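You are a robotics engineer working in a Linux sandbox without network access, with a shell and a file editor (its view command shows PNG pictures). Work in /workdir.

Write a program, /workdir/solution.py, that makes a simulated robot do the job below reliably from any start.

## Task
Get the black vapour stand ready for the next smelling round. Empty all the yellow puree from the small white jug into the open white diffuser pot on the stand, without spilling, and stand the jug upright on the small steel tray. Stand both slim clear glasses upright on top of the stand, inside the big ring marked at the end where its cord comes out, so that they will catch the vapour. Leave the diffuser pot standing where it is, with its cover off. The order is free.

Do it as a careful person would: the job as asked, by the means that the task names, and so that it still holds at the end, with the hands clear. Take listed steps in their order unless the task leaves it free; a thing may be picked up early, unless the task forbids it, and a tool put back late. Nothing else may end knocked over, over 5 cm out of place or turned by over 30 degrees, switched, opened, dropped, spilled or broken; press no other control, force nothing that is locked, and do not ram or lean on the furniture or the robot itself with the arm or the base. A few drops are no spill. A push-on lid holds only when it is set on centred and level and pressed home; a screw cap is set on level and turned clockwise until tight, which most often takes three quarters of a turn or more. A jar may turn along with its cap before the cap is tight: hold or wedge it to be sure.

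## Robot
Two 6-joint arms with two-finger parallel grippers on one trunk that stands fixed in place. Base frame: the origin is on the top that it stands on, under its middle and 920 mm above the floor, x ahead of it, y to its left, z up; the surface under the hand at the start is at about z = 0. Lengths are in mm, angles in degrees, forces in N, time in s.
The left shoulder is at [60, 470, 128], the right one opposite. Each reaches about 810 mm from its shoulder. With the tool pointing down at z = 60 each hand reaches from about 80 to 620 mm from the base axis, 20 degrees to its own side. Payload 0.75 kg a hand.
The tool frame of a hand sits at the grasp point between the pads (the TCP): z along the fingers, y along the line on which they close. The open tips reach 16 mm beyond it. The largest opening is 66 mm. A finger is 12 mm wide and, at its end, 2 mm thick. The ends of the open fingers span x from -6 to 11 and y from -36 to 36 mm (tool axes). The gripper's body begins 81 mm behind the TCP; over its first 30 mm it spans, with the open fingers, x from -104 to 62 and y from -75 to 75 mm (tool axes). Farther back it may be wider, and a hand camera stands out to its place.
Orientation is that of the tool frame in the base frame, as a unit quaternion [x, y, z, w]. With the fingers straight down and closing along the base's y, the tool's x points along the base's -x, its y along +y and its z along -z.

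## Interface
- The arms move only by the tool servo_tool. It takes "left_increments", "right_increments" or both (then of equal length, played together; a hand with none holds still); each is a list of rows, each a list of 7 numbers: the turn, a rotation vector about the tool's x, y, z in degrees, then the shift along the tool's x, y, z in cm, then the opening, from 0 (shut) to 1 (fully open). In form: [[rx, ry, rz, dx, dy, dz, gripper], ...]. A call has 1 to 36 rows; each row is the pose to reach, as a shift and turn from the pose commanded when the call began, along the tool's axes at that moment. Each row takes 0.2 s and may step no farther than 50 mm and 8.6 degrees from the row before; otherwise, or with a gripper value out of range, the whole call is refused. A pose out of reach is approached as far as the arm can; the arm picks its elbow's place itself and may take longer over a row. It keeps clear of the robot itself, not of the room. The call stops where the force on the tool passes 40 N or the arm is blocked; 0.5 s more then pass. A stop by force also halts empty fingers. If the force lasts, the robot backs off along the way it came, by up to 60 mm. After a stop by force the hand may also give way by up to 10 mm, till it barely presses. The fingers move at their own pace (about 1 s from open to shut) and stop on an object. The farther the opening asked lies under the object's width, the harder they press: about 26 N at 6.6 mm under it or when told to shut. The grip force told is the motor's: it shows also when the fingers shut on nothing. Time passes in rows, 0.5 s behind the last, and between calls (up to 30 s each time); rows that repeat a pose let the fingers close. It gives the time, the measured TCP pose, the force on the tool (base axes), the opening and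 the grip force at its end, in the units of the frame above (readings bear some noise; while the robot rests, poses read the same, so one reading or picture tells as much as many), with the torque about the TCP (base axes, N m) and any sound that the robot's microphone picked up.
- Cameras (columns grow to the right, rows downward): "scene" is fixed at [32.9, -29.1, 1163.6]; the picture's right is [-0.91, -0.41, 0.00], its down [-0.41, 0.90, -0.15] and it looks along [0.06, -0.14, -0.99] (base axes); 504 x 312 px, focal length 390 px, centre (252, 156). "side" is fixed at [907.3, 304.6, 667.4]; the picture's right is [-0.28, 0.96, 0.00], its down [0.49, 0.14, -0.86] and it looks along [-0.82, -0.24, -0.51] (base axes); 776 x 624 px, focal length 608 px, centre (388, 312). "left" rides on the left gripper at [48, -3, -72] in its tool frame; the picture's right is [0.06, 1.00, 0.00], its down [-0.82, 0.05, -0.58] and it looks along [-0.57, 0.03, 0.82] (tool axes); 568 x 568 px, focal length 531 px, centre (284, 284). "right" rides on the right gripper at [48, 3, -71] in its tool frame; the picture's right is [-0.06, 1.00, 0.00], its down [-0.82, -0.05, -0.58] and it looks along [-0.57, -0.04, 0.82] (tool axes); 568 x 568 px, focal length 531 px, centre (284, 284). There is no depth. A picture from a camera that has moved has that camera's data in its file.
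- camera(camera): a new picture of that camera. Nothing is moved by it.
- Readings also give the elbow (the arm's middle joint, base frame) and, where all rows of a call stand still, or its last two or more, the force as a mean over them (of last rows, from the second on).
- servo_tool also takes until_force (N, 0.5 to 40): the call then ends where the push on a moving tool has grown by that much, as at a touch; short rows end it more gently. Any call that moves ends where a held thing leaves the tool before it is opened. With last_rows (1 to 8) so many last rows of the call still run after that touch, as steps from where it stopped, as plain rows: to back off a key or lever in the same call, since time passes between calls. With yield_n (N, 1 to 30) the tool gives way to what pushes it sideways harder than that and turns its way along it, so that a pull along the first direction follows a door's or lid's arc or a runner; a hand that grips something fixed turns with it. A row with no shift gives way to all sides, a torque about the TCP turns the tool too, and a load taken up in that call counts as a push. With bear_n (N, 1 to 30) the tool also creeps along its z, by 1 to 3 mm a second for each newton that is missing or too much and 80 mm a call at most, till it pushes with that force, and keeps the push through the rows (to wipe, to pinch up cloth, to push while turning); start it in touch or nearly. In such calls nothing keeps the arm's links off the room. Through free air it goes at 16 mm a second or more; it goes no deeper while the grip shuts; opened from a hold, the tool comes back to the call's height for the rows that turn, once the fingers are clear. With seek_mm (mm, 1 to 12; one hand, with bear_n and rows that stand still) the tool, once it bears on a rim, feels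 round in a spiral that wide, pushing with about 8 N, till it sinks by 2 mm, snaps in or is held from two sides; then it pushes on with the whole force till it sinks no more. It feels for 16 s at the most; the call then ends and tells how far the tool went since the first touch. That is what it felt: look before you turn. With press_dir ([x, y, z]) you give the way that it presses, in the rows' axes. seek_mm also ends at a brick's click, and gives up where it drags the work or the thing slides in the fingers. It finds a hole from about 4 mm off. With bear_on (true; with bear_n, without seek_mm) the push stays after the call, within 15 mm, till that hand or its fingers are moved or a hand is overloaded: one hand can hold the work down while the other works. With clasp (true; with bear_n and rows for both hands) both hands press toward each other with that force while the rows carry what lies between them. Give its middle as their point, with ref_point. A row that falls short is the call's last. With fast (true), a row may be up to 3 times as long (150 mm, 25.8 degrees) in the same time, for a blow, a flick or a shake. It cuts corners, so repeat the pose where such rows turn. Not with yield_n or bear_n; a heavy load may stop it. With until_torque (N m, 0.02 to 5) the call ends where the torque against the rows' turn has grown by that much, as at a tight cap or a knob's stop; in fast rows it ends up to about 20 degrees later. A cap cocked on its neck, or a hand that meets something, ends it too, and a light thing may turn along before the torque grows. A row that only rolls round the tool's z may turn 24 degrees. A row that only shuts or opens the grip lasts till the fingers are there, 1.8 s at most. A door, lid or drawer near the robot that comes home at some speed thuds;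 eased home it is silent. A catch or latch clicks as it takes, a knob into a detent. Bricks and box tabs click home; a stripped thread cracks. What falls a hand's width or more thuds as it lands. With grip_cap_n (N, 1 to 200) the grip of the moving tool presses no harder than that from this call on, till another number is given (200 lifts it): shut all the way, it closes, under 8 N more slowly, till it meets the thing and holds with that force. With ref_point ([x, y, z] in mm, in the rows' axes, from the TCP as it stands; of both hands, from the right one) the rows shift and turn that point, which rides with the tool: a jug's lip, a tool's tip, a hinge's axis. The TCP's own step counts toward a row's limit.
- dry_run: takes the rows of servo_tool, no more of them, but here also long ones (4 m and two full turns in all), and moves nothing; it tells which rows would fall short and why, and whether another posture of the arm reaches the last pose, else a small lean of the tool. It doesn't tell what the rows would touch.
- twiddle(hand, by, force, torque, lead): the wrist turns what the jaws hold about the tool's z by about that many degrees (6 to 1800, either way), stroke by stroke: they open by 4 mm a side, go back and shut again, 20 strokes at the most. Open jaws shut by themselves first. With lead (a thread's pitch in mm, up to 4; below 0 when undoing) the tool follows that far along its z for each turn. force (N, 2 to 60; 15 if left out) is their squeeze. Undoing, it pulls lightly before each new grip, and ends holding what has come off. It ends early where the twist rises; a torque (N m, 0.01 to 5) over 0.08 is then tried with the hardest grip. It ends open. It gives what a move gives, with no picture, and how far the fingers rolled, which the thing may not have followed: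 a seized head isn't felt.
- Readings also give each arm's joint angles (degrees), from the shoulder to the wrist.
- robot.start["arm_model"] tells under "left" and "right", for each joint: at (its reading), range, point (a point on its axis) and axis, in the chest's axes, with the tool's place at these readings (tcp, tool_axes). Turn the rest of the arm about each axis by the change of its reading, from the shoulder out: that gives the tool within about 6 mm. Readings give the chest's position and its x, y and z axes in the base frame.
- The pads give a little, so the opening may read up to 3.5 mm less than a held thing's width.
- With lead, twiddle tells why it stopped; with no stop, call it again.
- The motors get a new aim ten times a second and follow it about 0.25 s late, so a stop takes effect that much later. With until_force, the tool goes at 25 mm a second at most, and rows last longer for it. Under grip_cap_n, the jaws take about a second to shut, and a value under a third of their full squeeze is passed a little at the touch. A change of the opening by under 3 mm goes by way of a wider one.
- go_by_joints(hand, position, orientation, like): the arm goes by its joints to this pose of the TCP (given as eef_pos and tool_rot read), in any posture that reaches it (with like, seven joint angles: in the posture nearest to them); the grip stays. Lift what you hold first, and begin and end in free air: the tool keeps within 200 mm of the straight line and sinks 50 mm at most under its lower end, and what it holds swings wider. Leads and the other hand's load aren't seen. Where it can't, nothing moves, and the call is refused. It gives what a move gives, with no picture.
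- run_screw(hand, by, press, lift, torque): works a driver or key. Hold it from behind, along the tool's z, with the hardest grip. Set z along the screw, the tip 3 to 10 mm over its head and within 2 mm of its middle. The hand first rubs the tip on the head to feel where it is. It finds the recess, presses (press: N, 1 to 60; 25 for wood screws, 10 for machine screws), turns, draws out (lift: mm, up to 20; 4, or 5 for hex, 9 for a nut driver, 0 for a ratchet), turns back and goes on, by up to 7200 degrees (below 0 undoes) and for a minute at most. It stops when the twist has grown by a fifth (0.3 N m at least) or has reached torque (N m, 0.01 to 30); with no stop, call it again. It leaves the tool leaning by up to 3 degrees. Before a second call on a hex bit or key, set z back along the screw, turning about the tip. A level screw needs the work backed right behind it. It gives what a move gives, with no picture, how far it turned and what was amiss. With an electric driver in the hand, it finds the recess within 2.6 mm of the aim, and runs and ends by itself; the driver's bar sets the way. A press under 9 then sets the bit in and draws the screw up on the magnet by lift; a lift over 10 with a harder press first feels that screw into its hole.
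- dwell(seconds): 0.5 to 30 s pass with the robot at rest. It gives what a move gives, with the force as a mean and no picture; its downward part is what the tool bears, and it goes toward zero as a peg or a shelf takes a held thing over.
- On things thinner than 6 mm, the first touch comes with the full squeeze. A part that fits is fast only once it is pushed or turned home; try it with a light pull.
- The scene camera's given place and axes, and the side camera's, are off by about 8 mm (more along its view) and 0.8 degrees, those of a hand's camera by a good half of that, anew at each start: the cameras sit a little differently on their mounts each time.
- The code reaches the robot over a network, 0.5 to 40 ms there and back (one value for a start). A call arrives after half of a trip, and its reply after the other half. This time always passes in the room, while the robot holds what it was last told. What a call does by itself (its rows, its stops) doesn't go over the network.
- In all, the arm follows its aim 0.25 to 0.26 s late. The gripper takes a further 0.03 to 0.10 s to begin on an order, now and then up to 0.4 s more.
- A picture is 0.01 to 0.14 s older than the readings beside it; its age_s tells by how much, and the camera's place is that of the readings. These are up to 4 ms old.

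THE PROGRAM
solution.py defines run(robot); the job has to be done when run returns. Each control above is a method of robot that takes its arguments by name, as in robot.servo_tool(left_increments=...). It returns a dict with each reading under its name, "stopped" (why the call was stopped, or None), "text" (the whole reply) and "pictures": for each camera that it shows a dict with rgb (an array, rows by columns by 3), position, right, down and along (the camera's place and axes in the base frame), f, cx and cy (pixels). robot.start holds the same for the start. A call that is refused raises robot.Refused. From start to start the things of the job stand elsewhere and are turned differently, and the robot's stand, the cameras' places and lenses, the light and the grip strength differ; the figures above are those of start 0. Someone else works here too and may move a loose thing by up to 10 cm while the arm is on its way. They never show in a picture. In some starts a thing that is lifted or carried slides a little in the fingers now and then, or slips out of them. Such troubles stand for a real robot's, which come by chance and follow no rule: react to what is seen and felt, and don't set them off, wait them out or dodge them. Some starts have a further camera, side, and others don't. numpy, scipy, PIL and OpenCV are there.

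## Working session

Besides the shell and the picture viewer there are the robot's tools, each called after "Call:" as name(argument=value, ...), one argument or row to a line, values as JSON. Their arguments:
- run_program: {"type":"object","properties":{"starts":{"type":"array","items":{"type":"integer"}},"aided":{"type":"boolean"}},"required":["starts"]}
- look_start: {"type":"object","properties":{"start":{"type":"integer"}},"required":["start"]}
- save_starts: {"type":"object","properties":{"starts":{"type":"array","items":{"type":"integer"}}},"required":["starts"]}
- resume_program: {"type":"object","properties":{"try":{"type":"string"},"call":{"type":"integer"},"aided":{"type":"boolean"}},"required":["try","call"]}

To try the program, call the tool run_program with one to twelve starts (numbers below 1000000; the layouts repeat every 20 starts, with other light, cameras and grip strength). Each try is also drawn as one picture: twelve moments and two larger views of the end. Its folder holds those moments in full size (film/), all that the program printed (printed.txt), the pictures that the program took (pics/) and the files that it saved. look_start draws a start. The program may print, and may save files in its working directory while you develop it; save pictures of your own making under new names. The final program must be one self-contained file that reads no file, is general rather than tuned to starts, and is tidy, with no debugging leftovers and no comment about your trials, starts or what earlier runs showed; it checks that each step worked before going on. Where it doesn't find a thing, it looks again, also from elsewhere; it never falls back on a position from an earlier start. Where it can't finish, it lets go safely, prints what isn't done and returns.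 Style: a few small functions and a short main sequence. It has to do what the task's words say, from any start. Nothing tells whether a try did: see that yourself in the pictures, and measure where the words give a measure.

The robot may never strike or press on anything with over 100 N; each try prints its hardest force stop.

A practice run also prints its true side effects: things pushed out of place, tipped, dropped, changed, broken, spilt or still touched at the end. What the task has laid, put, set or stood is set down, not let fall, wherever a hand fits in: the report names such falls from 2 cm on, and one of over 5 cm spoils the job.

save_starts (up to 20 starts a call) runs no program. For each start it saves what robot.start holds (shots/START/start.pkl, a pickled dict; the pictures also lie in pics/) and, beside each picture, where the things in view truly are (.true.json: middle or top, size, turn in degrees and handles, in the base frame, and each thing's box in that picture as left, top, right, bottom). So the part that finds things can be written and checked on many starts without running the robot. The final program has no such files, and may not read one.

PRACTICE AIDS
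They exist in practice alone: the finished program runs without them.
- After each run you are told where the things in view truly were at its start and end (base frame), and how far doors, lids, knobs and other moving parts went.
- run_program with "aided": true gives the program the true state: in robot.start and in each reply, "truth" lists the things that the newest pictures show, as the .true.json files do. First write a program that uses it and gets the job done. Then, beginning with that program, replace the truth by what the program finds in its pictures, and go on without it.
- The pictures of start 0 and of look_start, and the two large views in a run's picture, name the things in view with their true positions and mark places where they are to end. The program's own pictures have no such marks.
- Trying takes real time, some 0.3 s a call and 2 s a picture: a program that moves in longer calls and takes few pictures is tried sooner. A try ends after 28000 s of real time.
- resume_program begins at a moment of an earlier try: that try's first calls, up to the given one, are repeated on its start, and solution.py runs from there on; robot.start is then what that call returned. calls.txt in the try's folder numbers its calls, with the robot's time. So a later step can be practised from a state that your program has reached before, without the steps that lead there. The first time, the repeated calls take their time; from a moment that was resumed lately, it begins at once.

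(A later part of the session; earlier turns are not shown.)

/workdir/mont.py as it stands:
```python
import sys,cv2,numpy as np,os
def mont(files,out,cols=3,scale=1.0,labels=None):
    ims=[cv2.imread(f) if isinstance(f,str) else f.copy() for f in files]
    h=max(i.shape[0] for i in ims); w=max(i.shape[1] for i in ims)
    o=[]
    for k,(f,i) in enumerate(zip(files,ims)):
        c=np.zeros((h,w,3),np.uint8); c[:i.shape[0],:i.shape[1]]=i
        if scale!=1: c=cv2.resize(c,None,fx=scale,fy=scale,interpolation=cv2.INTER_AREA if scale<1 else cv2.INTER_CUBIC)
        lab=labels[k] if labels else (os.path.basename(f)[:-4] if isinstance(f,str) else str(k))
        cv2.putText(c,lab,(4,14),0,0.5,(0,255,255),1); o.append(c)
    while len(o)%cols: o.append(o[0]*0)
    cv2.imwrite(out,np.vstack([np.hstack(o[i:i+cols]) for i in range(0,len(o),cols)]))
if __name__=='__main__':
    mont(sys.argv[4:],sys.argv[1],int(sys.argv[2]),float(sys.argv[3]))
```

```bash
cd /workdir && cat p1_geometry.py p2_room.py
```

```text
"""Empty the jug into the diffuser pot, stand it on the tray, and stand both glasses in the ring at the cord's end.

Poses are 4 x 4 matrices in the base frame, in mm and degrees; a thing's frame has its origin under its middle.
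"""
from itertools import product

import cv2
import numpy as np
from numpy.linalg import inv, norm
from scipy.sparse.csgraph import dijkstra
from scipy.spatial.transform import Rotation


class Trouble(Exception):
    """A step did not go as it should."""


# ---------------------------------------------------------------- poses and kinematics

SHOULDER = {'right': np.array([60., -470, 128]), 'left': np.array([60., 470, 128])}
MIRROR = {'right': 1, 'left': -1}
UPPER_ARM, FOREARM, HAND = np.array([60., 0, 300]), 300., 199.8
LOWEST, HIGHEST = np.array([-175., -104, 19, -175, -105, -175]), np.array([175., 70, 178, 175, 126, 175])
PARKED = np.array([0., -19, 91, 0, 109, 0])


def shift(x=0., y=0., z=0.):
    x, y, z = np.broadcast_arrays(x, y, z)
    pose = np.tile(np.eye(4), x.shape + (1, 1))
    pose[..., :3, 3] = np.stack([x, y, z], -1)
    return pose


def turn(axis, degrees):
    angle, (i, j) = np.radians(degrees), {'x': (1, 2), 'y': (2, 0), 'z': (0, 1)}[axis]
    pose = np.tile(np.eye(4), np.shape(angle) + (1, 1))
    pose[..., i, i] = pose[..., j, j] = np.cos(angle)
    pose[..., j, i], pose[..., i, j] = np.sin(angle), -np.sin(angle)
    return pose


def nudge(x):
    """The pose for a shift and a rotation vector."""
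    pose = shift(*np.moveaxis(x[..., :3], -1, 0))
    pose[..., :3, :3] = Rotation.from_rotvec(x[..., 3:].reshape(-1, 3), True).as_matrix().reshape(x.shape[:-1] + (3, 3))
    return pose


def difference(a, b):
    """The nudge that leads from pose a to pose b, in the axes of a."""
    step = inv(a) @ b
    return np.concatenate([step[..., :3, 3], Rotation.from_matrix(step[..., :3, :3]).as_rotvec(True)], -1)


def line(a, b, mm=12.):
    step = difference(a, b)
    count = int(max(norm(step[:3]) / mm, norm(step[3:]) / 5)) + 1
    return a @ nudge(np.outer(np.arange(1, count + 1) / count, step))


def aim(azimuth, pitch):
    """The tool pointing toward azimuth and down by pitch, its fingers closing level."""
    return turn('z', azimuth) @ turn('y', 90. + pitch)


def apply(pose, points):
    return points @ np.swapaxes(pose[..., :3, :3], -1, -2) + pose[..., None, :3, 3]


def apart(a, b):
    return norm(a[..., :3, 3] - b[..., :3, 3], axis=-1)


def heading(pose):
    return np.degrees(np.arctan2(pose[1, 0], pose[0, 0]))


def grid(*axes):
    return np.stack(np.meshgrid(*axes, indexing='ij'), -1).reshape(-1, len(axes)).astype(float)


def around(pose, reach, step):
    """Points in a level disc about the pose."""
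    steps = np.arange(-(reach // step), reach // step + 1) * step
    points = grid(steps, steps, [0])
    return points[norm(points, axis=1) <= reach] + pose[:3, 3]


def links(hand, q):
    """The poses of the forearm and the tool."""
    q = np.moveaxis(q, -1, 0)
    waist, twist, roll = (turn('z', MIRROR[hand] * q[k]) for k in (0, 3, 5))
    forearm = shift(*SHOULDER[hand]) @ waist @ turn('y', q[1]) @ shift(*UPPER_ARM) @ turn('y', q[2])
    return forearm, forearm @ shift(z=FOREARM) @ twist @ turn('y', q[4]) @ roll @ shift(z=HAND)


def forward(hand, q):
    return links(hand, q)[1]


def inverse(hand, tool, bend):
    """Joint angles for the tool pose, with the wrist bent to the side `bend`; nan where out of reach."""
    wrist = tool[..., :3, 3] - HAND * tool[..., :3, 2] - SHOULDER[hand]
    upper, far, kink = norm(UPPER_ARM), norm(wrist, axis=-1), np.arctan2(UPPER_ARM[0], UPPER_ARM[2])
    with np.errstate(invalid='ignore'):
        elbow = np.arccos((far ** 2 - upper ** 2 - FOREARM ** 2) / (2 * upper * FOREARM)) + kink
        lean = np.arccos((far ** 2 + upper ** 2 - FOREARM ** 2) / (2 * upper * far))
    shoulder, waist = np.arccos(wrist[..., 2] / far) - lean - kink, np.arctan2(wrist[..., 1], wrist[..., 0])
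    rest = turn('y', -np.degrees(shoulder + elbow)) @ turn('z', -np.degrees(waist)) @ tool
    twist = np.arctan2(bend * rest[..., 1, 2], bend * rest[..., 0, 2])
    roll = np.arctan2(bend * rest[..., 2, 1], -bend * rest[..., 2, 0])
    wrist_bend, mirror = bend * np.arccos(rest[..., 2, 2].clip(-1, 1)), MIRROR[hand]
    return np.degrees(np.stack([mirror * waist, shoulder, elbow, mirror * twist, wrist_bend, mirror * roll], -1))


# ---------------------------------------------------------------- free space

PLATE, TRAY_FLOOR, POT_RIM, RING = 75., 4., 153., shift(107., 0., 75.)
CLUTTER = 115.  # nothing that stands on the table is taller

# Upright rounded boxes in a thing's frame: x, y, half length, half width, rounding, height.
SOLIDS = {
    'robot': [(0, 0, 0, 0, 52, 48), (0, 0, 0, 0, 36, 110)] + [solid for y in (-470, 470) for solid in (
        (60, y, 0, 0, 68, 150), (60, y, 0, 0, 108, 22), (-70, y, 55, 40, 0, 65))],
    'stand': [(0, 0, 216, 110, 0, PLATE), (0, -112, 110, 0, 12, 45)] + [
        (x, y, 0, 0, 8, 88) for x in (-204, 12, 204) for y in (-99, 99)] + [
        (0, 1235, 2000, 1000, 0, CLUTTER), (-1450, 0, 1000, 2000, 0, CLUTTER), (1610, 0, 1000, 2000, 0, CLUTTER),
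        (-200, 200, 30, 20, 50, CLUTTER)],
    'pot': [(0, 0, 0, 0, 37, 78), (0, 0, 0, 0, 42, 9)],
    'tray': [(0, 0, 58, 53, 12, 14)],
    'jug': [(0, 0, 0, 0, 39, 100), (-55, 0, 15, 0, 7, 94)],
    'glass': [(0, 0, 0, 0, 20, 98)],
}
POLE = [((0, 0, 90), (-150, 0, 570), 21), ((-110, -40, 670), (-110, 40, 670), 75)]
FEET = [((89, y, 21), (-116, y, -4), 117) for y in (-470, 470)]  # the robot keeps its hands this far off the arms' feet
# Balls that fill a carried thing: x, y, z, radius.
BALLS = {'jug': np.array([(0, 0, 37, 39), (0, 0, 72, 33), (28, 0, 88, 13), (-52, 0, 55, 28)], float),
         'glass': np.array([(0, 0, 20, 20), (0, 0, 48, 19), (0, 0, 80, 18)], float)}


def kind_of(name):
    return name.split()[-1]


def hand_balls(gap):
    balls = [(-80, 0, -108, 33), (-45, 0, -115, 20), (48, 0, -77, 16), (0, 0, -130, 36), (0, 0, -165, 38), (0, 0, -200, 38)]
    for side in (-1, 1):
        balls += [(3, side * (gap / 2 + 2), 9, 8), (2, side * (gap / 2 + 5), -10, 13)]
        for x in (-1, 1):
            balls += [(10 * x, side * (gap / 2 + 10), -33, 14), (14 * x, side * (gap / 2 + 13), -58, 17),
                      (12 * x, side * 60, -92, 25), (12 * x, side * 20, -92, 25)]
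    return np.array(balls, float)


def to_rod(points, a, b, radius):
    a, ab = np.asarray(a, float)[..., None, :], np.subtract(b, a)[..., None, :]
    along = (((points - a) * ab).sum(-1) / (ab * ab).sum(-1)).clip(0, 1)
    return norm(points - a - along[..., None] * ab, axis=-1) - radius


def to_things(points, things, rods=POLE):
    """The distance of points from the given things and rods."""
    distance = np.min([to_rod(points, *rod) for rod in rods], 0)
    for name, pose in things.items():
        x, y, z = np.moveaxis(apply(inv(pose), points), -1, 0)
        for x0, y0, length, width, rounding, height in SOLIDS[kind_of(name)]:
            dx, dy = np.abs(x - x0) - length, np.abs(y - y0) - width
            side = np.hypot(dx.clip(0), dy.clip(0)) + np.minimum(np.maximum(dx, dy), 0) - rounding
            outside = np.hypot(side.clip(0), np.maximum(z - height, -z - 20).clip(0))
            distance = np.minimum(distance, outside + np.minimum(np.maximum(side, z - height), 0))
    return distance


def clearance(hand, q, things, rods, gap, load, floor=0., sag=0.):
    """The least room, in mm, that the arm and its load's balls have in each posture; a joint's end counts as a wall."""
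    slack = 3 * (np.nan_to_num(np.minimum(q - LOWEST, HIGHEST - q).min(-1), nan=-99) - 3)
    usable, bare = slack > 0, hand_balls(gap)
    (forearm, tool), balls = links(hand, q[usable]), np.vstack([bare, load])
    points = np.concatenate([apply(tool, balls[:, :3]), apply(forearm, np.outer(np.arange(5) * 60, (0, 0, 1)))], 1)
    room = np.minimum(to_things(points - (0, 0, sag), things, rods), points[..., 2] - floor) - np.r_[balls[:, 3], [35] * 5]
    front, elbow = np.flatnonzero(balls[:, 2] > -120), forearm[:, :3, 3]
    own = np.minimum(to_rod(points[:, front], SHOULDER[hand], elbow, 27),
                     to_rod(points[:, front], elbow, elbow + 230 * forearm[:, :3, 2], 17)) - balls[front, 3]
    feet = to_things(points[:, :len(bare)], {}, FEET) - bare[:, 3]
    slack[usable] = np.min([slack[usable], room.min(1), 1.5 * own.min(1), feet.min(1)], 0)
    return slack


def between(a, b, degrees):
    count = int(np.abs(b - a).max() / degrees) + 1
    return a + np.outer(np.arange(1, count + 1) / count, b - a)


def route(hand, start, goal, room, margin, random):
    """Postures that lead from start to goal with room all the way, from a lazily checked road map."""
    ends, mix = np.array([start, goal]), random.random((600, 1))
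    near_ends = room(ends) - 2

    def free(q):
        return room(q) > np.minimum(margin, (near_ends + np.abs(q[:, None] - ends).max(2)).min(1))

    if free(between(start, goal, 2)).all():
        return ends
    tools = forward(hand, ends)
    level = turn('z', random.normal(0, 50, 600)) @ tools[random.integers(2, size=600)]
    level[:, :3, 3] = tools[0, :3, 3] + mix * (tools[1] - tools[0])[:3, 3] + random.normal((0, 0, 80), 110, (600, 3))
    nodes = random.permutation(np.vstack([inverse(hand, level, 1), inverse(hand, level, -1),
                                          start + mix * (goal - start) + random.normal(0, 25, (600, 6))]))
    nodes = np.vstack([ends, nodes[free(nodes) & (np.abs(nodes[:, 4]) > 12)][:160]])
    cost, checked = norm((nodes[:, None] - nodes) * (2, 2, 2, 1, 1, .6), axis=2) ** 1.3, set()
    for _ in range(500):
        before, path = dijkstra(cost, indices=1, return_predecessors=True)[1], [0]
        while path[-1] > 1 or path == [0]:
            path.append(before[path[-1]])
        if path[-1] < 0:
            break
        for a, b in set(zip(path, path[1:])) - checked:
            if free(between(nodes[a], nodes[b], 2)).all():
                checked.add((a, b))
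            else:
                cost[a, b] = cost[b, a] = 0
        if checked.issuperset(zip(path, path[1:])):
            return nodes[path]
    raise Trouble(f'no free way for the {hand} arm')
```

```bash
cd /workdir && cat p3_vision.py p4_arm.py
```

```text
# ---------------------------------------------------------------- finding things in pictures

def circle(radius, z, x=0., y=0.):
    angles = np.linspace(-np.pi, np.pi, 49)
    return np.stack([x + radius * np.cos(angles), y + radius * np.sin(angles), z + 0 * angles], -1)


def sides(length, width, z, corner=0):
    """The straight sides of a rectangle with cut corners."""
    halves = [(length, corner - width, z), (length, width - corner, z)], [(length - corner, width, z), (corner - length, width, z)]
    return [np.multiply(side, (s, s, 1)) for side in halves for s in (1, -1)]


def stroke(sort, width, weight, corners, parts=1):
    """A curve that shows on a thing, as points followed by a second point a little way on from each.

    It is a 'bright', 'dark' or either ('line') line of that width, a 'rim' round something darker, an 'edge', a 'step'
    from dark to light, or a patch of a tint. Corners with a fourth number show that far aside, as seen by the camera.
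    """
    at = np.linspace(0, len(corners) - 1, (len(corners) - 1) * parts + 1)
    points = np.stack([np.interp(at, np.arange(len(corners)), c) for c in np.transpose(corners)], -1)
    middles, along = (points[1:] + points[:-1]) / 2, np.diff(points, axis=0)
    return sort, width, weight, np.float32([middles, middles + along / norm(along, axis=1, keepdims=True)])


def outline(sort, width, weight, axis, radii, parts):
    """Both sides of a round thing."""
    return [stroke(sort, width, weight / 2, np.c_[axis, side * np.broadcast_to(radii, len(axis))], parts) for side in (-1, 1)]


def upright(*heights):
    return np.outer(heights, (0, 0, 1))


JUG_RIM = np.interp(np.abs(np.linspace(-180, 180, 49)), (0, 10, 20, 30, 45, 90, 180), (37, 35.2, 32, 29.6, 28.8, 29, 30.1))
HANDLE = np.array([(-39.5, 0, 88), (-50, 0, 89.5), (-60.5, 0, 85.6), (-67.9, 0, 78), (-71.3, 0, 68), (-69.8, 0, 58.4),
                   (-64.2, 0, 48.1), (-56.4, 0, 38.8), (-46.5, 0, 31.7)])
BODY, GIRTH = upright(20, 30, 45, 60, 75, 85), (38, 38, 36.3, 33.5, 30, 28.5)
RINGS = [(107, 0, 98.75), (107, 0, 86.1), (-104.15, -4.3, 98.75), (-104.15, -4.3, 86.1),
         (90.7, -30.9, 43.65), (90.7, -30.9, 16.3), (-79.3, -28.3, 43.65), (-79.3, -28.3, 16.3)]
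CORD = [(235, 54, 20), (260, 73, 8), (280, 100, 3), (300, 126, 3), (320, 144, 3), (350, 155, 3)]
FINGER = [(12.2, 36.4, 5), (9.1, 34.5, 16)], [(7.7, 32.9, 17), (0, 32.9, 17)], [(-1.4, 33, 16), (-10.2, 34.7, -15)]
LOOKS = {
    'pot': [stroke('bright', 3.2, 1, circle(34.2, 77.2)), stroke('yellow', 0, .3, circle(10, 55)[::8])],
    'jug': [stroke('rim', 3, 1, circle(JUG_RIM, 100)), stroke('bright', 11, .3, HANDLE[:5], 2),
            stroke('white', 0, .1, circle(27, 70)[::4])],
    'handle': outline('edge', 1, 2, HANDLE, 4.3, 3) + [stroke('bright', 9, .5, HANDLE[1:-1], 2)],
    'top handle': outline('edge', 1, 1, HANDLE[:5], 5.6, 3) + [stroke('rim', 3, .5, circle(JUG_RIM, 100))],
    'held handle': outline('edge', 1, 2, HANDLE[2:], 4.3, 4) + outline('edge', 1, 1, BODY[:4], GIRTH[:4], 4),
    'held jug': [stroke('rim', 3, 1, circle(JUG_RIM, 100)), stroke('bright', 11, .3, HANDLE[:4], 2),
                 *outline('edge', 2, .4, BODY, GIRTH, 2)],
    'glass': [stroke('dark', 1.3, 1, circle(16.3, 98)), *outline('edge', 1, .5, upright(95, 20), (16.5, 19.6), 10),
              stroke('edge', 1, .3, circle(19.6, 18))],
    'lying glass': [*outline('edge', 1, .8, upright(97, 18), (16.5, 19.6), 16), stroke('bright', 14, .6, upright(92, 10), 12),
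                    *outline('line', 1, .4, upright(17, 1), (19.6, 16.3), 5), stroke('edge', 1.5, .4, circle(16, 0)),
                    stroke('dark', 2.5, .3, circle(15.6, .5))],
    'tray': [stroke('edge', 2, .25, side, 6) for side in sides(62, 57, 4, 10)] + [
        stroke('line', 2, .25, side, 6) for side in sides(69, 64, 14, 14)] + [stroke('white', 0, .4, circle(45, 4)[::4])],
    'stand': [stroke('bright', 1, r / 200, circle(r * 1.002, PLATE, x, y)) for x, y, r in RINGS] + [
        stroke('edge', 2, .2, side, 10) for side in sides(215.5, 109, PLATE)] + [stroke('dark', 6, .5, CORD, 2)],
    'fingers': [stroke('step', .5, 1, np.multiply(edge, (1, side, 1))[::side], 8) for side in (-1, 1) for edge in FINGER],
}
FAINT = {'pot': .15, 'jug': .12, 'handle': .1, 'glass': .06, 'tray': .15, 'stand': .08, 'fingers': .3}  # contrast that counts half
STEP = {'pot': 5, 'jug': 6, 'glass': 3, 'lying glass': 6, 'tray': 9, 'stand': 8}  # of the search, in mm
TURN = {'pot': 0, 'jug': 15, 'glass': 0, 'lying glass': 6, 'tray': 10, 'stand': 4}  # and in degrees
SLACK = {'glass': .5, 'lying glass': .5}
LAID = shift(z=18.4) @ turn('y', 92.4) @ shift(z=-49.)  # a glass on its side


def contrast(sort, before, here, after):
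    if sort in ('step', 'edge'):
        return (after - before).clip(0) if sort == 'step' else np.abs(after - before)
    if sort == 'rim':
        return (here - np.maximum(before, after - .25)).clip(0)
    bright, dark = (here - np.maximum(before, after)).clip(0), (np.minimum(before, after) - here).clip(0)
    return bright * (sort != 'dark') + dark * (sort != 'bright')


class View:
    """One picture, with the pose of its camera."""

    def __init__(self, picture, camera, motors=None):
        self.camera, self.motors, self.rgb = camera, motors, picture['rgb']
        self.pose = self.told = np.vstack([np.transpose([picture[k] for k in ('right', 'down', 'along', 'position')]), (0, 0, 0, 1)])
        self.f, self.centre = picture['f'], np.float32([picture['cx'] - .5, picture['cy'] - .5])
        rgb = np.float32(self.rgb)
        self.light, self.clear, self.maps = np.log(rgb.mean(2) + 12), np.ones(rgb.shape[:2], np.float32), {}
        self.tints = {'yellow': (4 * (rgb[..., :2].min(2) - rgb[..., 2]) / (rgb.mean(2) + 20) - .4).clip(0, 1),
                      'white': (2 * (self.light - np.median(self.light))).clip(0, 1)}

    def corrected(self, errors):
        """The camera's true pose, given six joint offsets and six errors of its mount."""
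        pose = self.told @ nudge(errors[..., 6:])
        if self.motors is None:
            return pose
        return forward(self.camera, self.motors + errors[..., :6]) @ inv(forward(self.camera, self.motors)) @ pose

    def project(self, points):
        return self.f * points[..., :2] / np.maximum(points[..., 2:], 1) + self.centre

    def pixels(self, points):
        return self.project(apply(inv(self.pose), points))

    def ignore(self, outline):
        """Take no evidence from the part of the picture within the outline's points."""
        corners = np.int32(self.pixels(outline))
        cv2.polylines(cv2.fillPoly(self.clear, [corners], 0), [corners], True, 0, 12 if self.camera in SHOULDER else 1)

    def trace(self, relative, points):
        """Where a stroke's points lie in the picture, and the angles of its normals."""
        at, ahead = (apply(np.float32(relative), p[:, :3]) for p in points)
        if points.shape[2] > 3:
            aside = np.cross(at, ahead)
            aside /= norm(aside, axis=-1, keepdims=True) + 1e-9
            at, ahead = at + aside * points[0, :, 3:], ahead + aside * points[1, :, 3:]
        at, ahead = self.project(at), self.project(ahead)
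        return at, np.arctan2(ahead[..., 0] - at[..., 0], at[..., 1] - ahead[..., 1])

    def scale(self, kind, relative):
        """Pixels to the mm on the thing."""
        return self.f / max(60., np.median(apply(relative, LOOKS[kind][0][3][0, :, :3].mean(0, keepdims=True))[..., 2]))

    def blurred(self, width):
        """The spacing of samples across a line that many pixels wide, and the picture blurred to suit."""
        half = 1.5 ** max(1, round(np.log(.75 * width + .7) / np.log(1.5)))
        if half not in self.maps:
            self.maps[half] = cv2.GaussianBlur(self.light, (0, 0), .35 * half)
        return half, self.maps[half]

    def evidence(self, sort, width, faint, slack):
        """For each direction of the normal, a map of how well that sort of curve shows within `slack` pixels."""
        half, here = self.blurred(width)
        key = sort, half, faint
        if key not in self.maps:
            if sort in self.tints:
                maps = [self.tints[sort]]
            else:
                taps = [cv2.warpAffine(here, np.float32([[1, 0, half * np.cos(a)], [0, 1, half * np.sin(a)]]), here.shape[::-1],
                                       borderMode=cv2.BORDER_REPLICATE) for a in np.arange(16) * np.pi / 8]
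                raw = [contrast(sort, taps[k], here, taps[k - 8]) for k in range(16 if sort in ('step', 'rim') else 8)]
                excess = (raw[k] - np.maximum(raw[k - 4], raw[(k + 4) % len(raw)]) for k in range(len(raw)))
                maps = (m / (np.abs(m) + faint) for m in excess)
            self.maps[key] = [cv2.convertScaleAbs(m * self.clear, alpha=127, beta=127) for m in maps]
        if (key, slack) not in self.maps:
            disc = cv2.getStructuringElement(cv2.MORPH_ELLIPSE, (1 if sort in self.tints else 2 * slack + 1,) * 2)
            self.maps[key, slack] = maps = np.stack([cv2.dilate(m, disc) for m in self.maps[key]])
            maps[:, [0, -1]] = maps[:, :, [0, -1]] = 127
        return self.maps[key, slack]

    def score(self, kind, poses, tolerance):
        """How well the thing shows in each pose: about 0 for chance, 1 at best."""
        relative, total = inv(self.pose) @ poses, 0
        scale = self.scale(kind, relative[::50])
        for sort, width, weight, points in LOOKS[kind]:
            maps = self.evidence(sort, width * scale, FAINT[kind_of(kind)], round(tolerance * scale))
            at, normal = self.trace(relative, points[:, ::3] if tolerance > 3 and points.shape[1] > 40 else points)
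            u, v = ((at[..., k] + .5).clip(0, maps.shape[2 - k] - 1).astype(int) for k in (0, 1))
            total = total + weight * maps[np.rint(normal * 8 / np.pi).astype(int) % len(maps), v, u].mean(-1)
        return total / 127 / sum(look[2] for look in LOOKS[kind]) - 1

    def match(self, kind, relative, reach):
        """For each stroke, the lines in the picture on which its points should lie, and their weights."""
        steps = np.arange(-reach, reach + .1, .25)
        for sort, width, _, points in LOOKS[kind]:
            if sort not in self.tints:
                half, picture = self.blurred(width * self.scale(kind, relative))
                at, angle = self.trace(relative, points)
                normal = np.stack([np.cos(angle), np.sin(angle)], -1)
                clear, *taps = (cv2.remap(layer, np.float32(at[:, None] + normal[:, None] * (steps + d)[:, None]), None,
                                          cv2.INTER_LINEAR, borderValue=np.nan)
                                for layer, d in ((self.clear, 0), (picture, -half), (picture, 0), (picture, half)))
                profile = np.nan_to_num(clear * contrast(sort, *taps))
                peak = (profile * (1 - .5 * (steps / reach) ** 2)).argmax(1)
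                top = profile[np.arange(len(at)), peak]
                crest = (profile - .6 * top[:, None]).clip(0) * (np.abs(steps - steps[peak, None]) <= half) + 1e-9
                offset = crest @ steps / crest.sum(1)
                weight = (top / (top + FAINT[kind_of(kind)])) ** 2 * (np.abs(offset) < reach - .3)
                yield points, normal, (at * normal).sum(1) + offset, weight


def fit(sights, relatives, spread, reaches, seen_at=None, start=0.):
    """The parameters, of about the given spread, that lay things onto their pictures.

    Sights are pairs of a view and a kind; relatives gives the things' poses in those cameras for rows of parameters.
    """
    x, probe = start / np.maximum(spread, 1e-9), .05 * np.vstack([0 * spread, np.eye(len(spread))])
    for reach in reaches:
        poses, seen_at = seen_at or [pose[0] for pose in relatives(x[None] * spread)], None
        matches = [list(view.match(kind, pose, reach)) for (view, kind), pose in zip(sights, poses)]
        sureness = np.hstack([m[3] for found in matches for m in found])
        for _ in range(4):
            errors = np.hstack([(view.trace(pose, points)[0] * normal).sum(-1) - target
                                for (view, _), pose, found in zip(sights, relatives((x + probe) * spread), matches)
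                                for points, normal, target, _ in found])
            typical = max(reach / 4, np.median(np.abs(errors[0])[sureness >= min(.1, sureness.max())]))
            slope, weights = (errors[1:] - errors[0]) / .05, sureness / (1 + (errors[0] / typical) ** 2)
            x -= np.linalg.solve((slope * weights) @ slope.T + np.eye(len(x)), (slope * weights) @ errors[0] + x)
    return x * spread


def scores(views, kind, poses, tolerance=0.):
    chunks = np.array_split(poses, len(poses) // 2000 + 1)
    return np.mean([np.concatenate([view.score(kind, chunk, tolerance) for chunk in chunks]) for view in views], 0)


def refine(views, kind, pose, reach, pivot=np.eye(4)):
    """The score and pose of the best match within `reach`: mm along and degrees about the thing's axes at the pivot."""
    def moved(x):
        return pose @ pivot @ nudge(x) @ inv(pivot)

    counts = np.minimum(np.ceil(np.divide(reach, 1.5)), (8, 8, 8, 6, 6, 4)).astype(int)
    poses = moved(grid(*(np.linspace(-r, r, 2 * n + 1) for r, n in zip(reach, counts))))
    pose = poses[scores(views, kind, poses, max(.8, max(reach[:2]) / 11)).argmax()]
    pixels = max(2., 1.5 * max(view.scale(kind, inv(view.pose) @ pose) for view in views))
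    pose = moved(fit([(view, kind) for view in views], lambda x: [inv(view.pose) @ moved(x) for view in views],
                     np.minimum(reach, (5., 5, 10, 5, 5, 5)), (1.5 * pixels, pixels)))
    return scores(views, kind, pose[None], SLACK.get(kind, 0.))[0], pose


def track(sights, pose, spread, pivot):
    """The pose, within about `spread` of the given one, in which a thing best matches all its sights together."""
    def moved(x):
        return pose @ pivot @ nudge(x) @ inv(pivot)

    x, random = np.zeros((1, 6)), np.random.default_rng(0)
    for scatter in (1, .6, .4, .25, .15, .1):
        x = random.choice(x, 2000) + scatter * random.normal(0, spread, (2000, 6))
        merit = sum(view.score(kind, moved(x), 3 * scatter) for view, kind in sights) - .01 * ((x / spread) ** 2).sum(1)
        x = x[np.argsort(-merit)[:int(60 * scatter)]]
    return moved(x.mean(0))


def search(views, kind, spots, count=4, rise=0., yaw=None):
    """The best few (score, pose) of a thing that rests at one of the spots."""
    step, swing, rest = STEP[kind], TURN[kind], LAID if kind == 'lying glass' else np.eye(4)
    yaws = np.arange(0, 180 if kind == 'tray' else 360, swing or 360) if yaw is None else [yaw]
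    rough = np.array([scores(views, kind, shift(*spots.T) @ turn('z', yaw) @ rest, .6 * step) for yaw in yaws])
    promise, found = rough.max(0), []
    for _ in range(count):
        k = promise.argmax()
        promise[norm(spots - spots[k], axis=1) < 4 * step] = -1
        pose = shift(*spots[k]) @ turn('z', yaws[rough[:, k].argmax()]) @ rest
        found.append(refine(views, kind, pose, (step, step, rise, 0, 0, swing), inv(rest)))
    return sorted(found, key=lambda match: -match[0])


def calibrate(views, marks, things):
    """The poses of the things and each camera's errors, from views of the fingers, the stand and each view's marks."""
    cameras = sorted({view.camera for view in views})
    hand_spread, fixed_spread = [2, 2, 2, 4, 4, 4, 3, 3, 6, .3, .3, .3], [0] * 6 + [6, 6, 12, .6, .6, .6]
    spread = np.concatenate([[20, 20, 0, 0, 0, 5]] * len(things) + [hand_spread if c in SHOULDER else fixed_spread for c in cameras])
    sights, seen_at = [], []

    def unpack(x):
        moves, errors = np.split(x[..., :6 * len(things)], len(things), -1), np.split(x[..., 6 * len(things):], len(cameras), -1)
        return {name: things[name] @ nudge(move) for name, move in zip(things, moves)}, dict(zip(cameras, errors))

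    def relatives(x):
        poses, errors = unpack(x)
        return [inv(view.told @ nudge(errors[view.camera][..., 6:])) @ forward(view.camera, view.motors) if kind == 'fingers'
                else inv(view.corrected(errors[view.camera])) @ poses[kind] for view, kind in sights]

    def note(view, kind, least, score, pose):
        if score > least:
            sights.append((view, kind))
            seen_at.append(inv(view.pose) @ pose)

    for view, names in zip(views, marks):
        view.pose, heights = view.told, (0,) if view.motors is None else (-30, -15, 0, 15, 30)
        for name in names:
            spots = np.vstack([around(shift(z=z) @ things[name], 100, STEP[name]) for z in heights])
            note(view, name, .36, *search([view], name, spots, 3, max(heights) / 3, heading(things[name]))[0])
        if view.motors is not None:
            note(view, 'fingers', .4, *refine([view], 'fingers', forward(view.camera, view.motors), (12, 12, 14, 0, 0, 0)))
        view.maps.clear()
    marked, x = [sight for sight in sights if sight[1] != 'fingers'], fit(sights, relatives, spread, (6, 4), seen_at)
    (poses, errors), seen_at = unpack(x), relatives(x)
    for view in views:
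        view.pose = view.corrected(errors[view.camera])
        note(view, 'stand', .12, *refine([view], 'stand', poses['stand'], (20, 20, 0, 0, 0, 3)))
        view.maps.clear()
    poses, errors = unpack(fit(sights, relatives, spread, (8, 6, 4, 2), seen_at, x))
    for view in views:
        view.pose = view.corrected(errors[view.camera])
    agreeing = [view.camera for view, kind in marked if view.score(kind, poses[kind][None], 1.5) > .35]
    if len(agreeing) < len(marked) - 1 or min(map(agreeing.count, SHOULDER)) < 3:
        raise Trouble('the pictures of the pot and the jug do not agree')
    return poses, errors

# ---------------------------------------------------------------- moving the arms

STRETCHED = 30.  # the elbow's angle at which the soft arm is of no more use for fine work


class Cell:
    """The robot, and what is known of the things about it."""

    def __init__(self, robot):
        self.robot, self.reading, self.random = robot, robot.start, np.random.default_rng(0)
        self.fixed = [camera for camera in ('scene', 'side') if camera in robot.start['pictures']]
        self.errors = {camera: np.zeros(12) for camera in (*self.fixed, *SHOULDER)}
        self.things, self.handled, self.margin, self.overview = {'robot': np.eye(4)}, set(), 50, None
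        self.arms = [Arm(self, hand) for hand in SHOULDER]

    def call(self, control, **arguments):
        try:
            self.reading = getattr(self.robot, control)(**arguments)
        except self.robot.Refused as refusal:
            raise Trouble(f'{control} was refused: {refusal}') from None
        return self.reading['stopped']

    def view(self, camera, motors=None):
        view = View(self.robot.camera(camera=camera)['pictures'][camera], camera, motors)
        view.pose = view.corrected(self.errors[camera])
        return view

    def without(self, *names):
        return {name: pose for name, pose in self.things.items() if name not in names}


class Arm:
    """One arm. Its poses and joint angles are true ones: the joint offsets are taken off when it is commanded."""

    def __init__(self, cell, hand):
        self.cell, self.hand = cell, hand
        self.opening, self.held, self.grip, self.errand = 1., None, None, None
        self.command, self.bias, self.shunned = self.told(), np.zeros(6), []

    def read(self, what):
        return self.cell.reading[f'{self.hand}_{what}']

    def motors(self):
        return np.delete(self.read('joint angles'), 2)

    def offsets(self):
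        return self.cell.errors[self.hand][:6]

    def joints(self):
        return self.motors() + self.offsets()

    def told(self):
        return nudge(np.r_[self.read('eef_pos'), Rotation.from_quat(self.read('tool_rot')).as_rotvec(True)])

    def pose(self):
        return forward(self.hand, self.joints()) @ inv(forward(self.hand, self.motors())) @ self.told()

    def view(self):
        view = self.cell.view(self.hand, self.motors())
        finger = np.vstack([(36, 46, -50), *FINGER, (-24.4, 37.4, -65), (0, 90, -65)]) + (0, self.read('grip_width') / 2 - 33, 0)
        for side in (-1, 1):
            view.ignore(apply(self.pose(), finger * (1, side, 1)))
        return view

    def other(self):
        return next(arm for arm in self.cell.arms if arm is not self)

    def room(self, q, gap=66., load=None, grip=None, without=(), other=PARKED, **margins):
        """The clearance in postures q, carrying the thing `load` by `grip`, with the other arm in posture `other`."""
        balls = BALLS[kind_of(load)] if load else np.empty((0, 4))
        if load:
            balls = np.c_[apply(inv(grip), balls[:, :3]), balls[:, 3]]
        forearm, tool = links(self.other().hand, other)
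        wrist, palm = apply(tool, np.array([(0, 0, -HAND), (0, 0, -80)]))
        rods = POLE + [(SHOULDER[self.other().hand], forearm[:3, 3], 50), (forearm[:3, 3], wrist, 45), (wrist, palm, 110)]
        return clearance(self.hand, q, self.cell.without(load, *without), rods, gap, balls, **margins)

    def postures(self, paths, **room):
        """Joint angles along tool paths for both bends of the wrist, and the least room on each path."""
        q = np.stack([inverse(self.hand, paths, bend) for bend in (1, -1)])
        jerk = np.abs(np.diff(q, axis=-2)).max((-1, -2), initial=0)
        steady = (jerk < 45) & (np.abs(q[..., 4]).min(-1) > 14) & ((q > LOWEST) & (q < HIGHEST)).all((-1, -2))
        for posture in self.shunned:
            steady &= np.abs(q - posture).max(-1).min(-1) > 10
        least = np.full(steady.shape, -99.)
        least[steady] = np.minimum(self.room(q[steady], **room), q[steady][..., 2] - STRETCHED).min(-1)
        return q, least

    def way_to(self, goal):
        """Postures that lead to the goal, with the load tilted no more than it must be."""
        def tilt(q):
            return np.degrees(np.arccos((forward(self.hand, q) @ inv(self.grip))[..., 2, 2].clip(-1, 1))) if self.held else 0

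        def room(q):
            free = self.room(q, 66 * self.opening, self.held, self.grip, other=self.other().joints(), floor=CLUTTER, sag=16)
            return np.where(tilt(q) > max(30, tilt(start) + 15, tilt(goal) + 15), -99, free)

        start = self.joints()
        return route(self.hand, start, goal, room, self.cell.margin, self.cell.random)

    def travel(self, goal):
        """Go to a posture above everything that stands on the table, the other arm having made way."""
        if np.abs(goal - PARKED).max() > 0 and np.abs(self.other().joints() - PARKED).max() > 12:
            self.other().travel(PARKED)
        self.go_along(self.way_to(goal))

    def go_along(self, path):
        for q in np.vstack([between(a, b, 40) for a, b in zip(path, path[1:])]):
            if abs(q[4]) > 6:
                self.swing(q - self.offsets())

    def swing(self, motors):
        """Turn the joints straight to these readings; by rows where the robot will not do it in one."""
        tool, self.bias = forward(self.hand, motors), np.zeros(6)
        try:
            stopped = self.cell.call('go_by_joints', hand=self.hand, position=tool[:3, 3].tolist(), like=np.insert(motors, 2, 0).tolist(),
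                                     orientation=Rotation.from_matrix(tool[:3, :3]).as_quat().tolist())
        except Trouble:
            self.rows(np.vstack([line(self.command, self.told()), forward(self.hand, between(self.motors(), motors, 2))]))
        else:
            self.command = tool
            self.watch(stopped)
        if np.abs(self.motors() - motors).max() > 25:
            raise Trouble(f'the {self.hand} arm has not come to its posture')

    def balk(self, reason):
        """Give up the move, and keep later ones away from this posture."""
        self.shunned.append(self.joints())
        raise Trouble(f'the {self.hand} hand {reason}')

    def watch(self, stopped):
        if stopped:
            self.command, self.bias = self.told(), np.zeros(6)
            self.balk(f'was stopped: {stopped}')

    def rows(self, commands, **options):
        for start in range(0, len(commands), 36):
            steps = difference(self.command, commands[start:start + 36])
            rows = np.c_[steps[:, 3:], steps[:, :3] / 10, np.full(len(steps), self.opening)]
            stopped = self.cell.call('servo_tool', **{f'{self.hand}_increments': rows.tolist()}, **options)
            self.command = commands[start:start + 36][-1]
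            self.watch(stopped)

    def commands(self, poses):
        """What to command so that the soft arm gets to these poses."""
        commands = forward(self.hand, inverse(self.hand, poses, np.sign(self.joints()[4])) - self.offsets())
        if np.isnan(commands).any():
            raise Trouble(f'a place is out of the {self.hand} arm\'s reach')
        commands[..., :3, 3] += self.bias[:3]
        commands[..., :3, :3] = nudge(self.bias)[:3, :3] @ commands[..., :3, :3]
        return commands

    def follow(self, poses):
        commands = self.commands(poses)
        self.rows(np.vstack([line(self.command, commands[0]), commands[1:]]))

    def slide(self, pose, mm=15.):
        self.rows(line(self.command, self.commands(pose), mm))

    def error(self, pose):
        """The shift and the turn, in base axes, from the tool to the pose."""
        return difference(self.pose(), pose).reshape(2, 3) @ self.pose()[:3, :3].T

    def settle(self, pose, within=1.5):
        """Lean the command against sag and friction till the tool is at the pose."""
        for _ in range(5):
            error = self.error(pose)
            if norm(error, axis=1).max() < within:
                return
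            if error[0, 2] < -3 and self.read('wrist_force')[2] > 17:
                self.balk('has met something')
            self.bias = self.bias + .7 * error.ravel().clip(-15, 15)
            self.slide(pose)
        if norm(self.error(pose)[0]) > within + 6:
            self.balk('does not get to its place')

    def jaws(self, opening):
        self.opening = opening
        self.rows(np.stack([self.command] * 3))
```

```bash
cd /workdir && P=runs/029_start212/pics; python3 mont.py v/a.png 4 0.62 $P/110_scene.png $P/111_side.png $P/114_right.png $P/116_right.png $P/122_scene.png $P/123_side.png $P/124_right.png $P/129_scene.png $P/130_side.png $P/131_right.png $P/132_scene.png $P/133_side.png;  python3 mont.py v/b.png 4 0.62 $P/144_scene.png $P/145_side.png $P/146_right.png $P/148_scene.png $P/149_side.png $P/150_right.png $P/166_scene.png $P/167_side.png $P/170_scene.png $P/171_side.png $P/172_right.png $P/183_side.png
```

```text
(no output)
```

View /workdir/v/a.png

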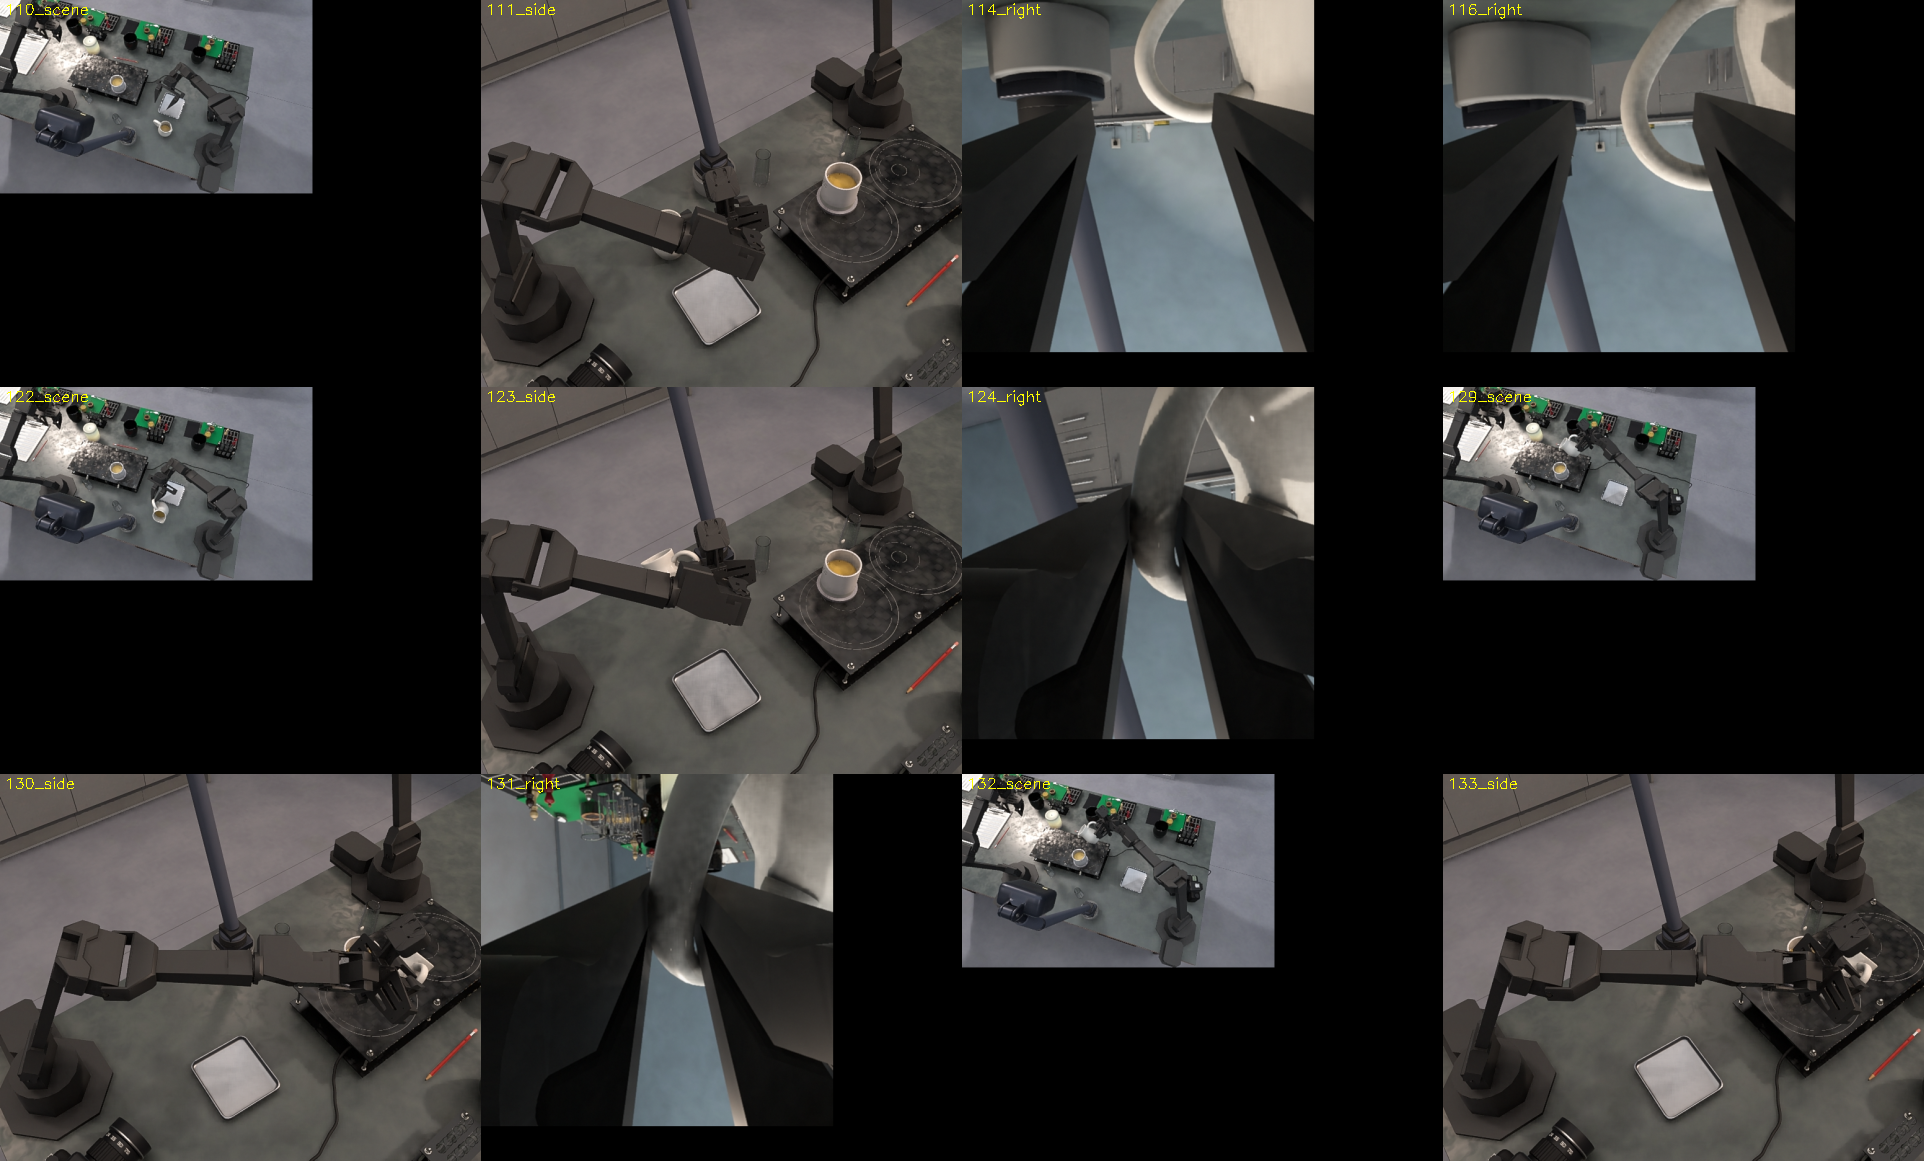

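View /workdir/v/b.png

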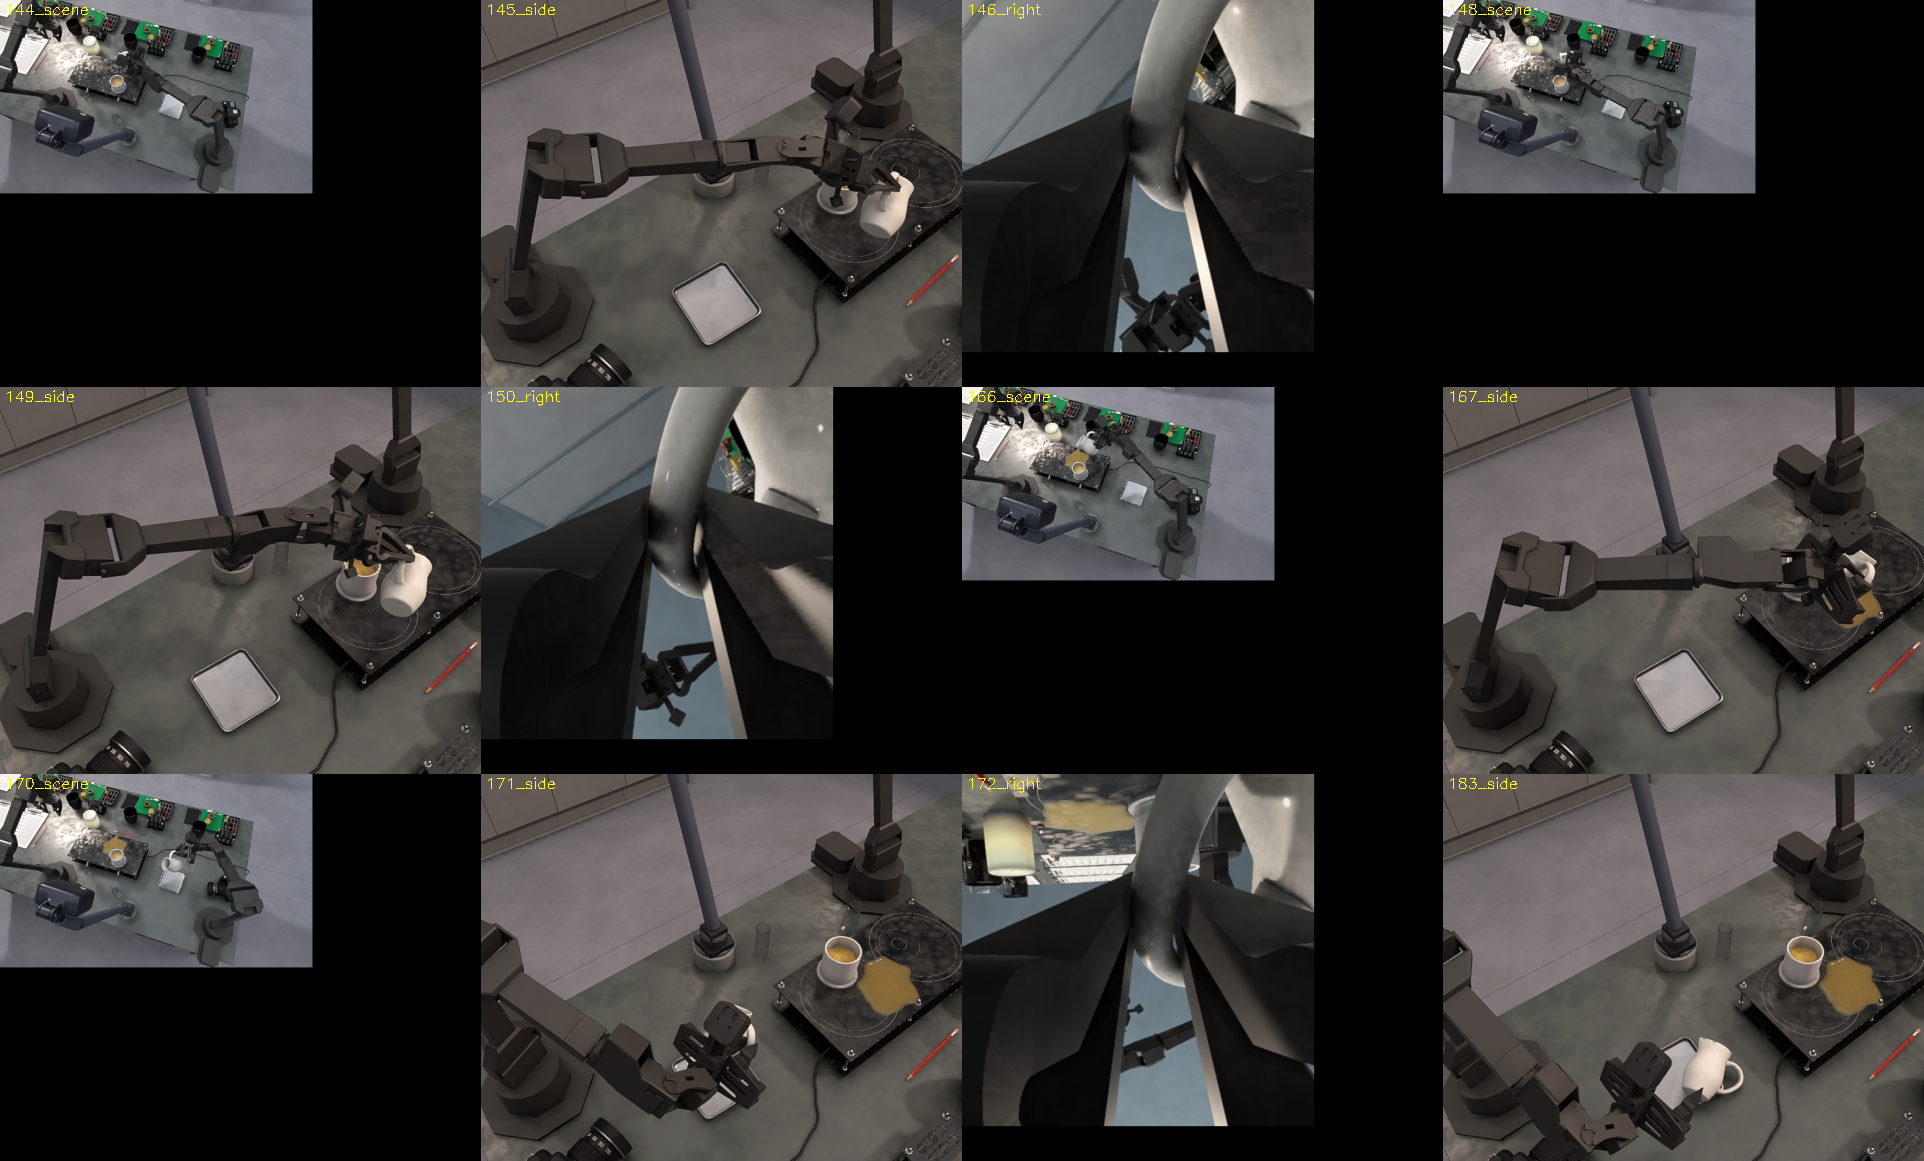

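```bash
cd /workdir && P=runs/029_start212/pics; for r in 029_start213 029_start214 029_start215; do ls runs/$r/pics | grep png | sort -n | sed -n 20,50p | tr '\n' ' '; echo; done; python3 - <<'E'
import cv2,numpy as np
from mont import mont
P='runs/029_start212/pics/'
def crop(f,x0,y0,s,k): 
    im=cv2.imread(P+f)[y0:y0+s,x0:x0+s]; return cv2.resize(im,(568,568),interpolation=cv2.INTER_CUBIC)
mont([P+'102_right.png',P+'114_right.png',P+'116_right.png',P+'124_right.png',crop('110_scene.png',200,100,140,4),crop('122_scene.png',200,100,140,4)],'v/a.png',3,1.0)
E
```

```text
072_right.png 077_right.png 080_right.png 082_right.png 083_scene.png 084_side.png 087_right.png 090_scene.png 091_side.png 094_right.png 096_right.png 109_right.png 114_scene.png 115_side.png 118_right.png 120_right.png 126_scene.png 127_side.png 128_right.png 135_scene.png 136_side.png 137_right.png 138_scene.png 139_side.png 145_scene.png 146_side.png 147_right.png 149_scene.png 150_side.png 151_right.png 162_scene.png 
089_right.png 093_right.png 103_left.png 105_left.png 106_scene.png 107_side.png 115_right.png 122_scene.png 123_side.png 126_right.png 128_right.png 134_scene.png 135_side.png 136_right.png 139_scene.png 140_side.png 141_right.png 142_scene.png 143_side.png 151_scene.png 152_side.png 153_right.png 155_scene.png 156_side.png 157_right.png 168_scene.png 169_side.png 173_scene.png 174_side.png 175_right.png 192_scene.png 
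068_right.png 072_right.png 081_left.png 084_left.png 085_scene.png 086_side.png 093_right.png 097_scene.png 098_side.png 101_right.png 104_right.png 110_scene.png 111_side.png 112_right.png 115_scene.png 116_side.png 117_right.png 118_scene.png 119_side.png 129_scene.png 130_side.png 131_right.png 133_scene.png 134_side.png 135_right.png 148_scene.png 149_side.png 152_scene.png 153_side.png 154_right.png 170_scene.png 
```

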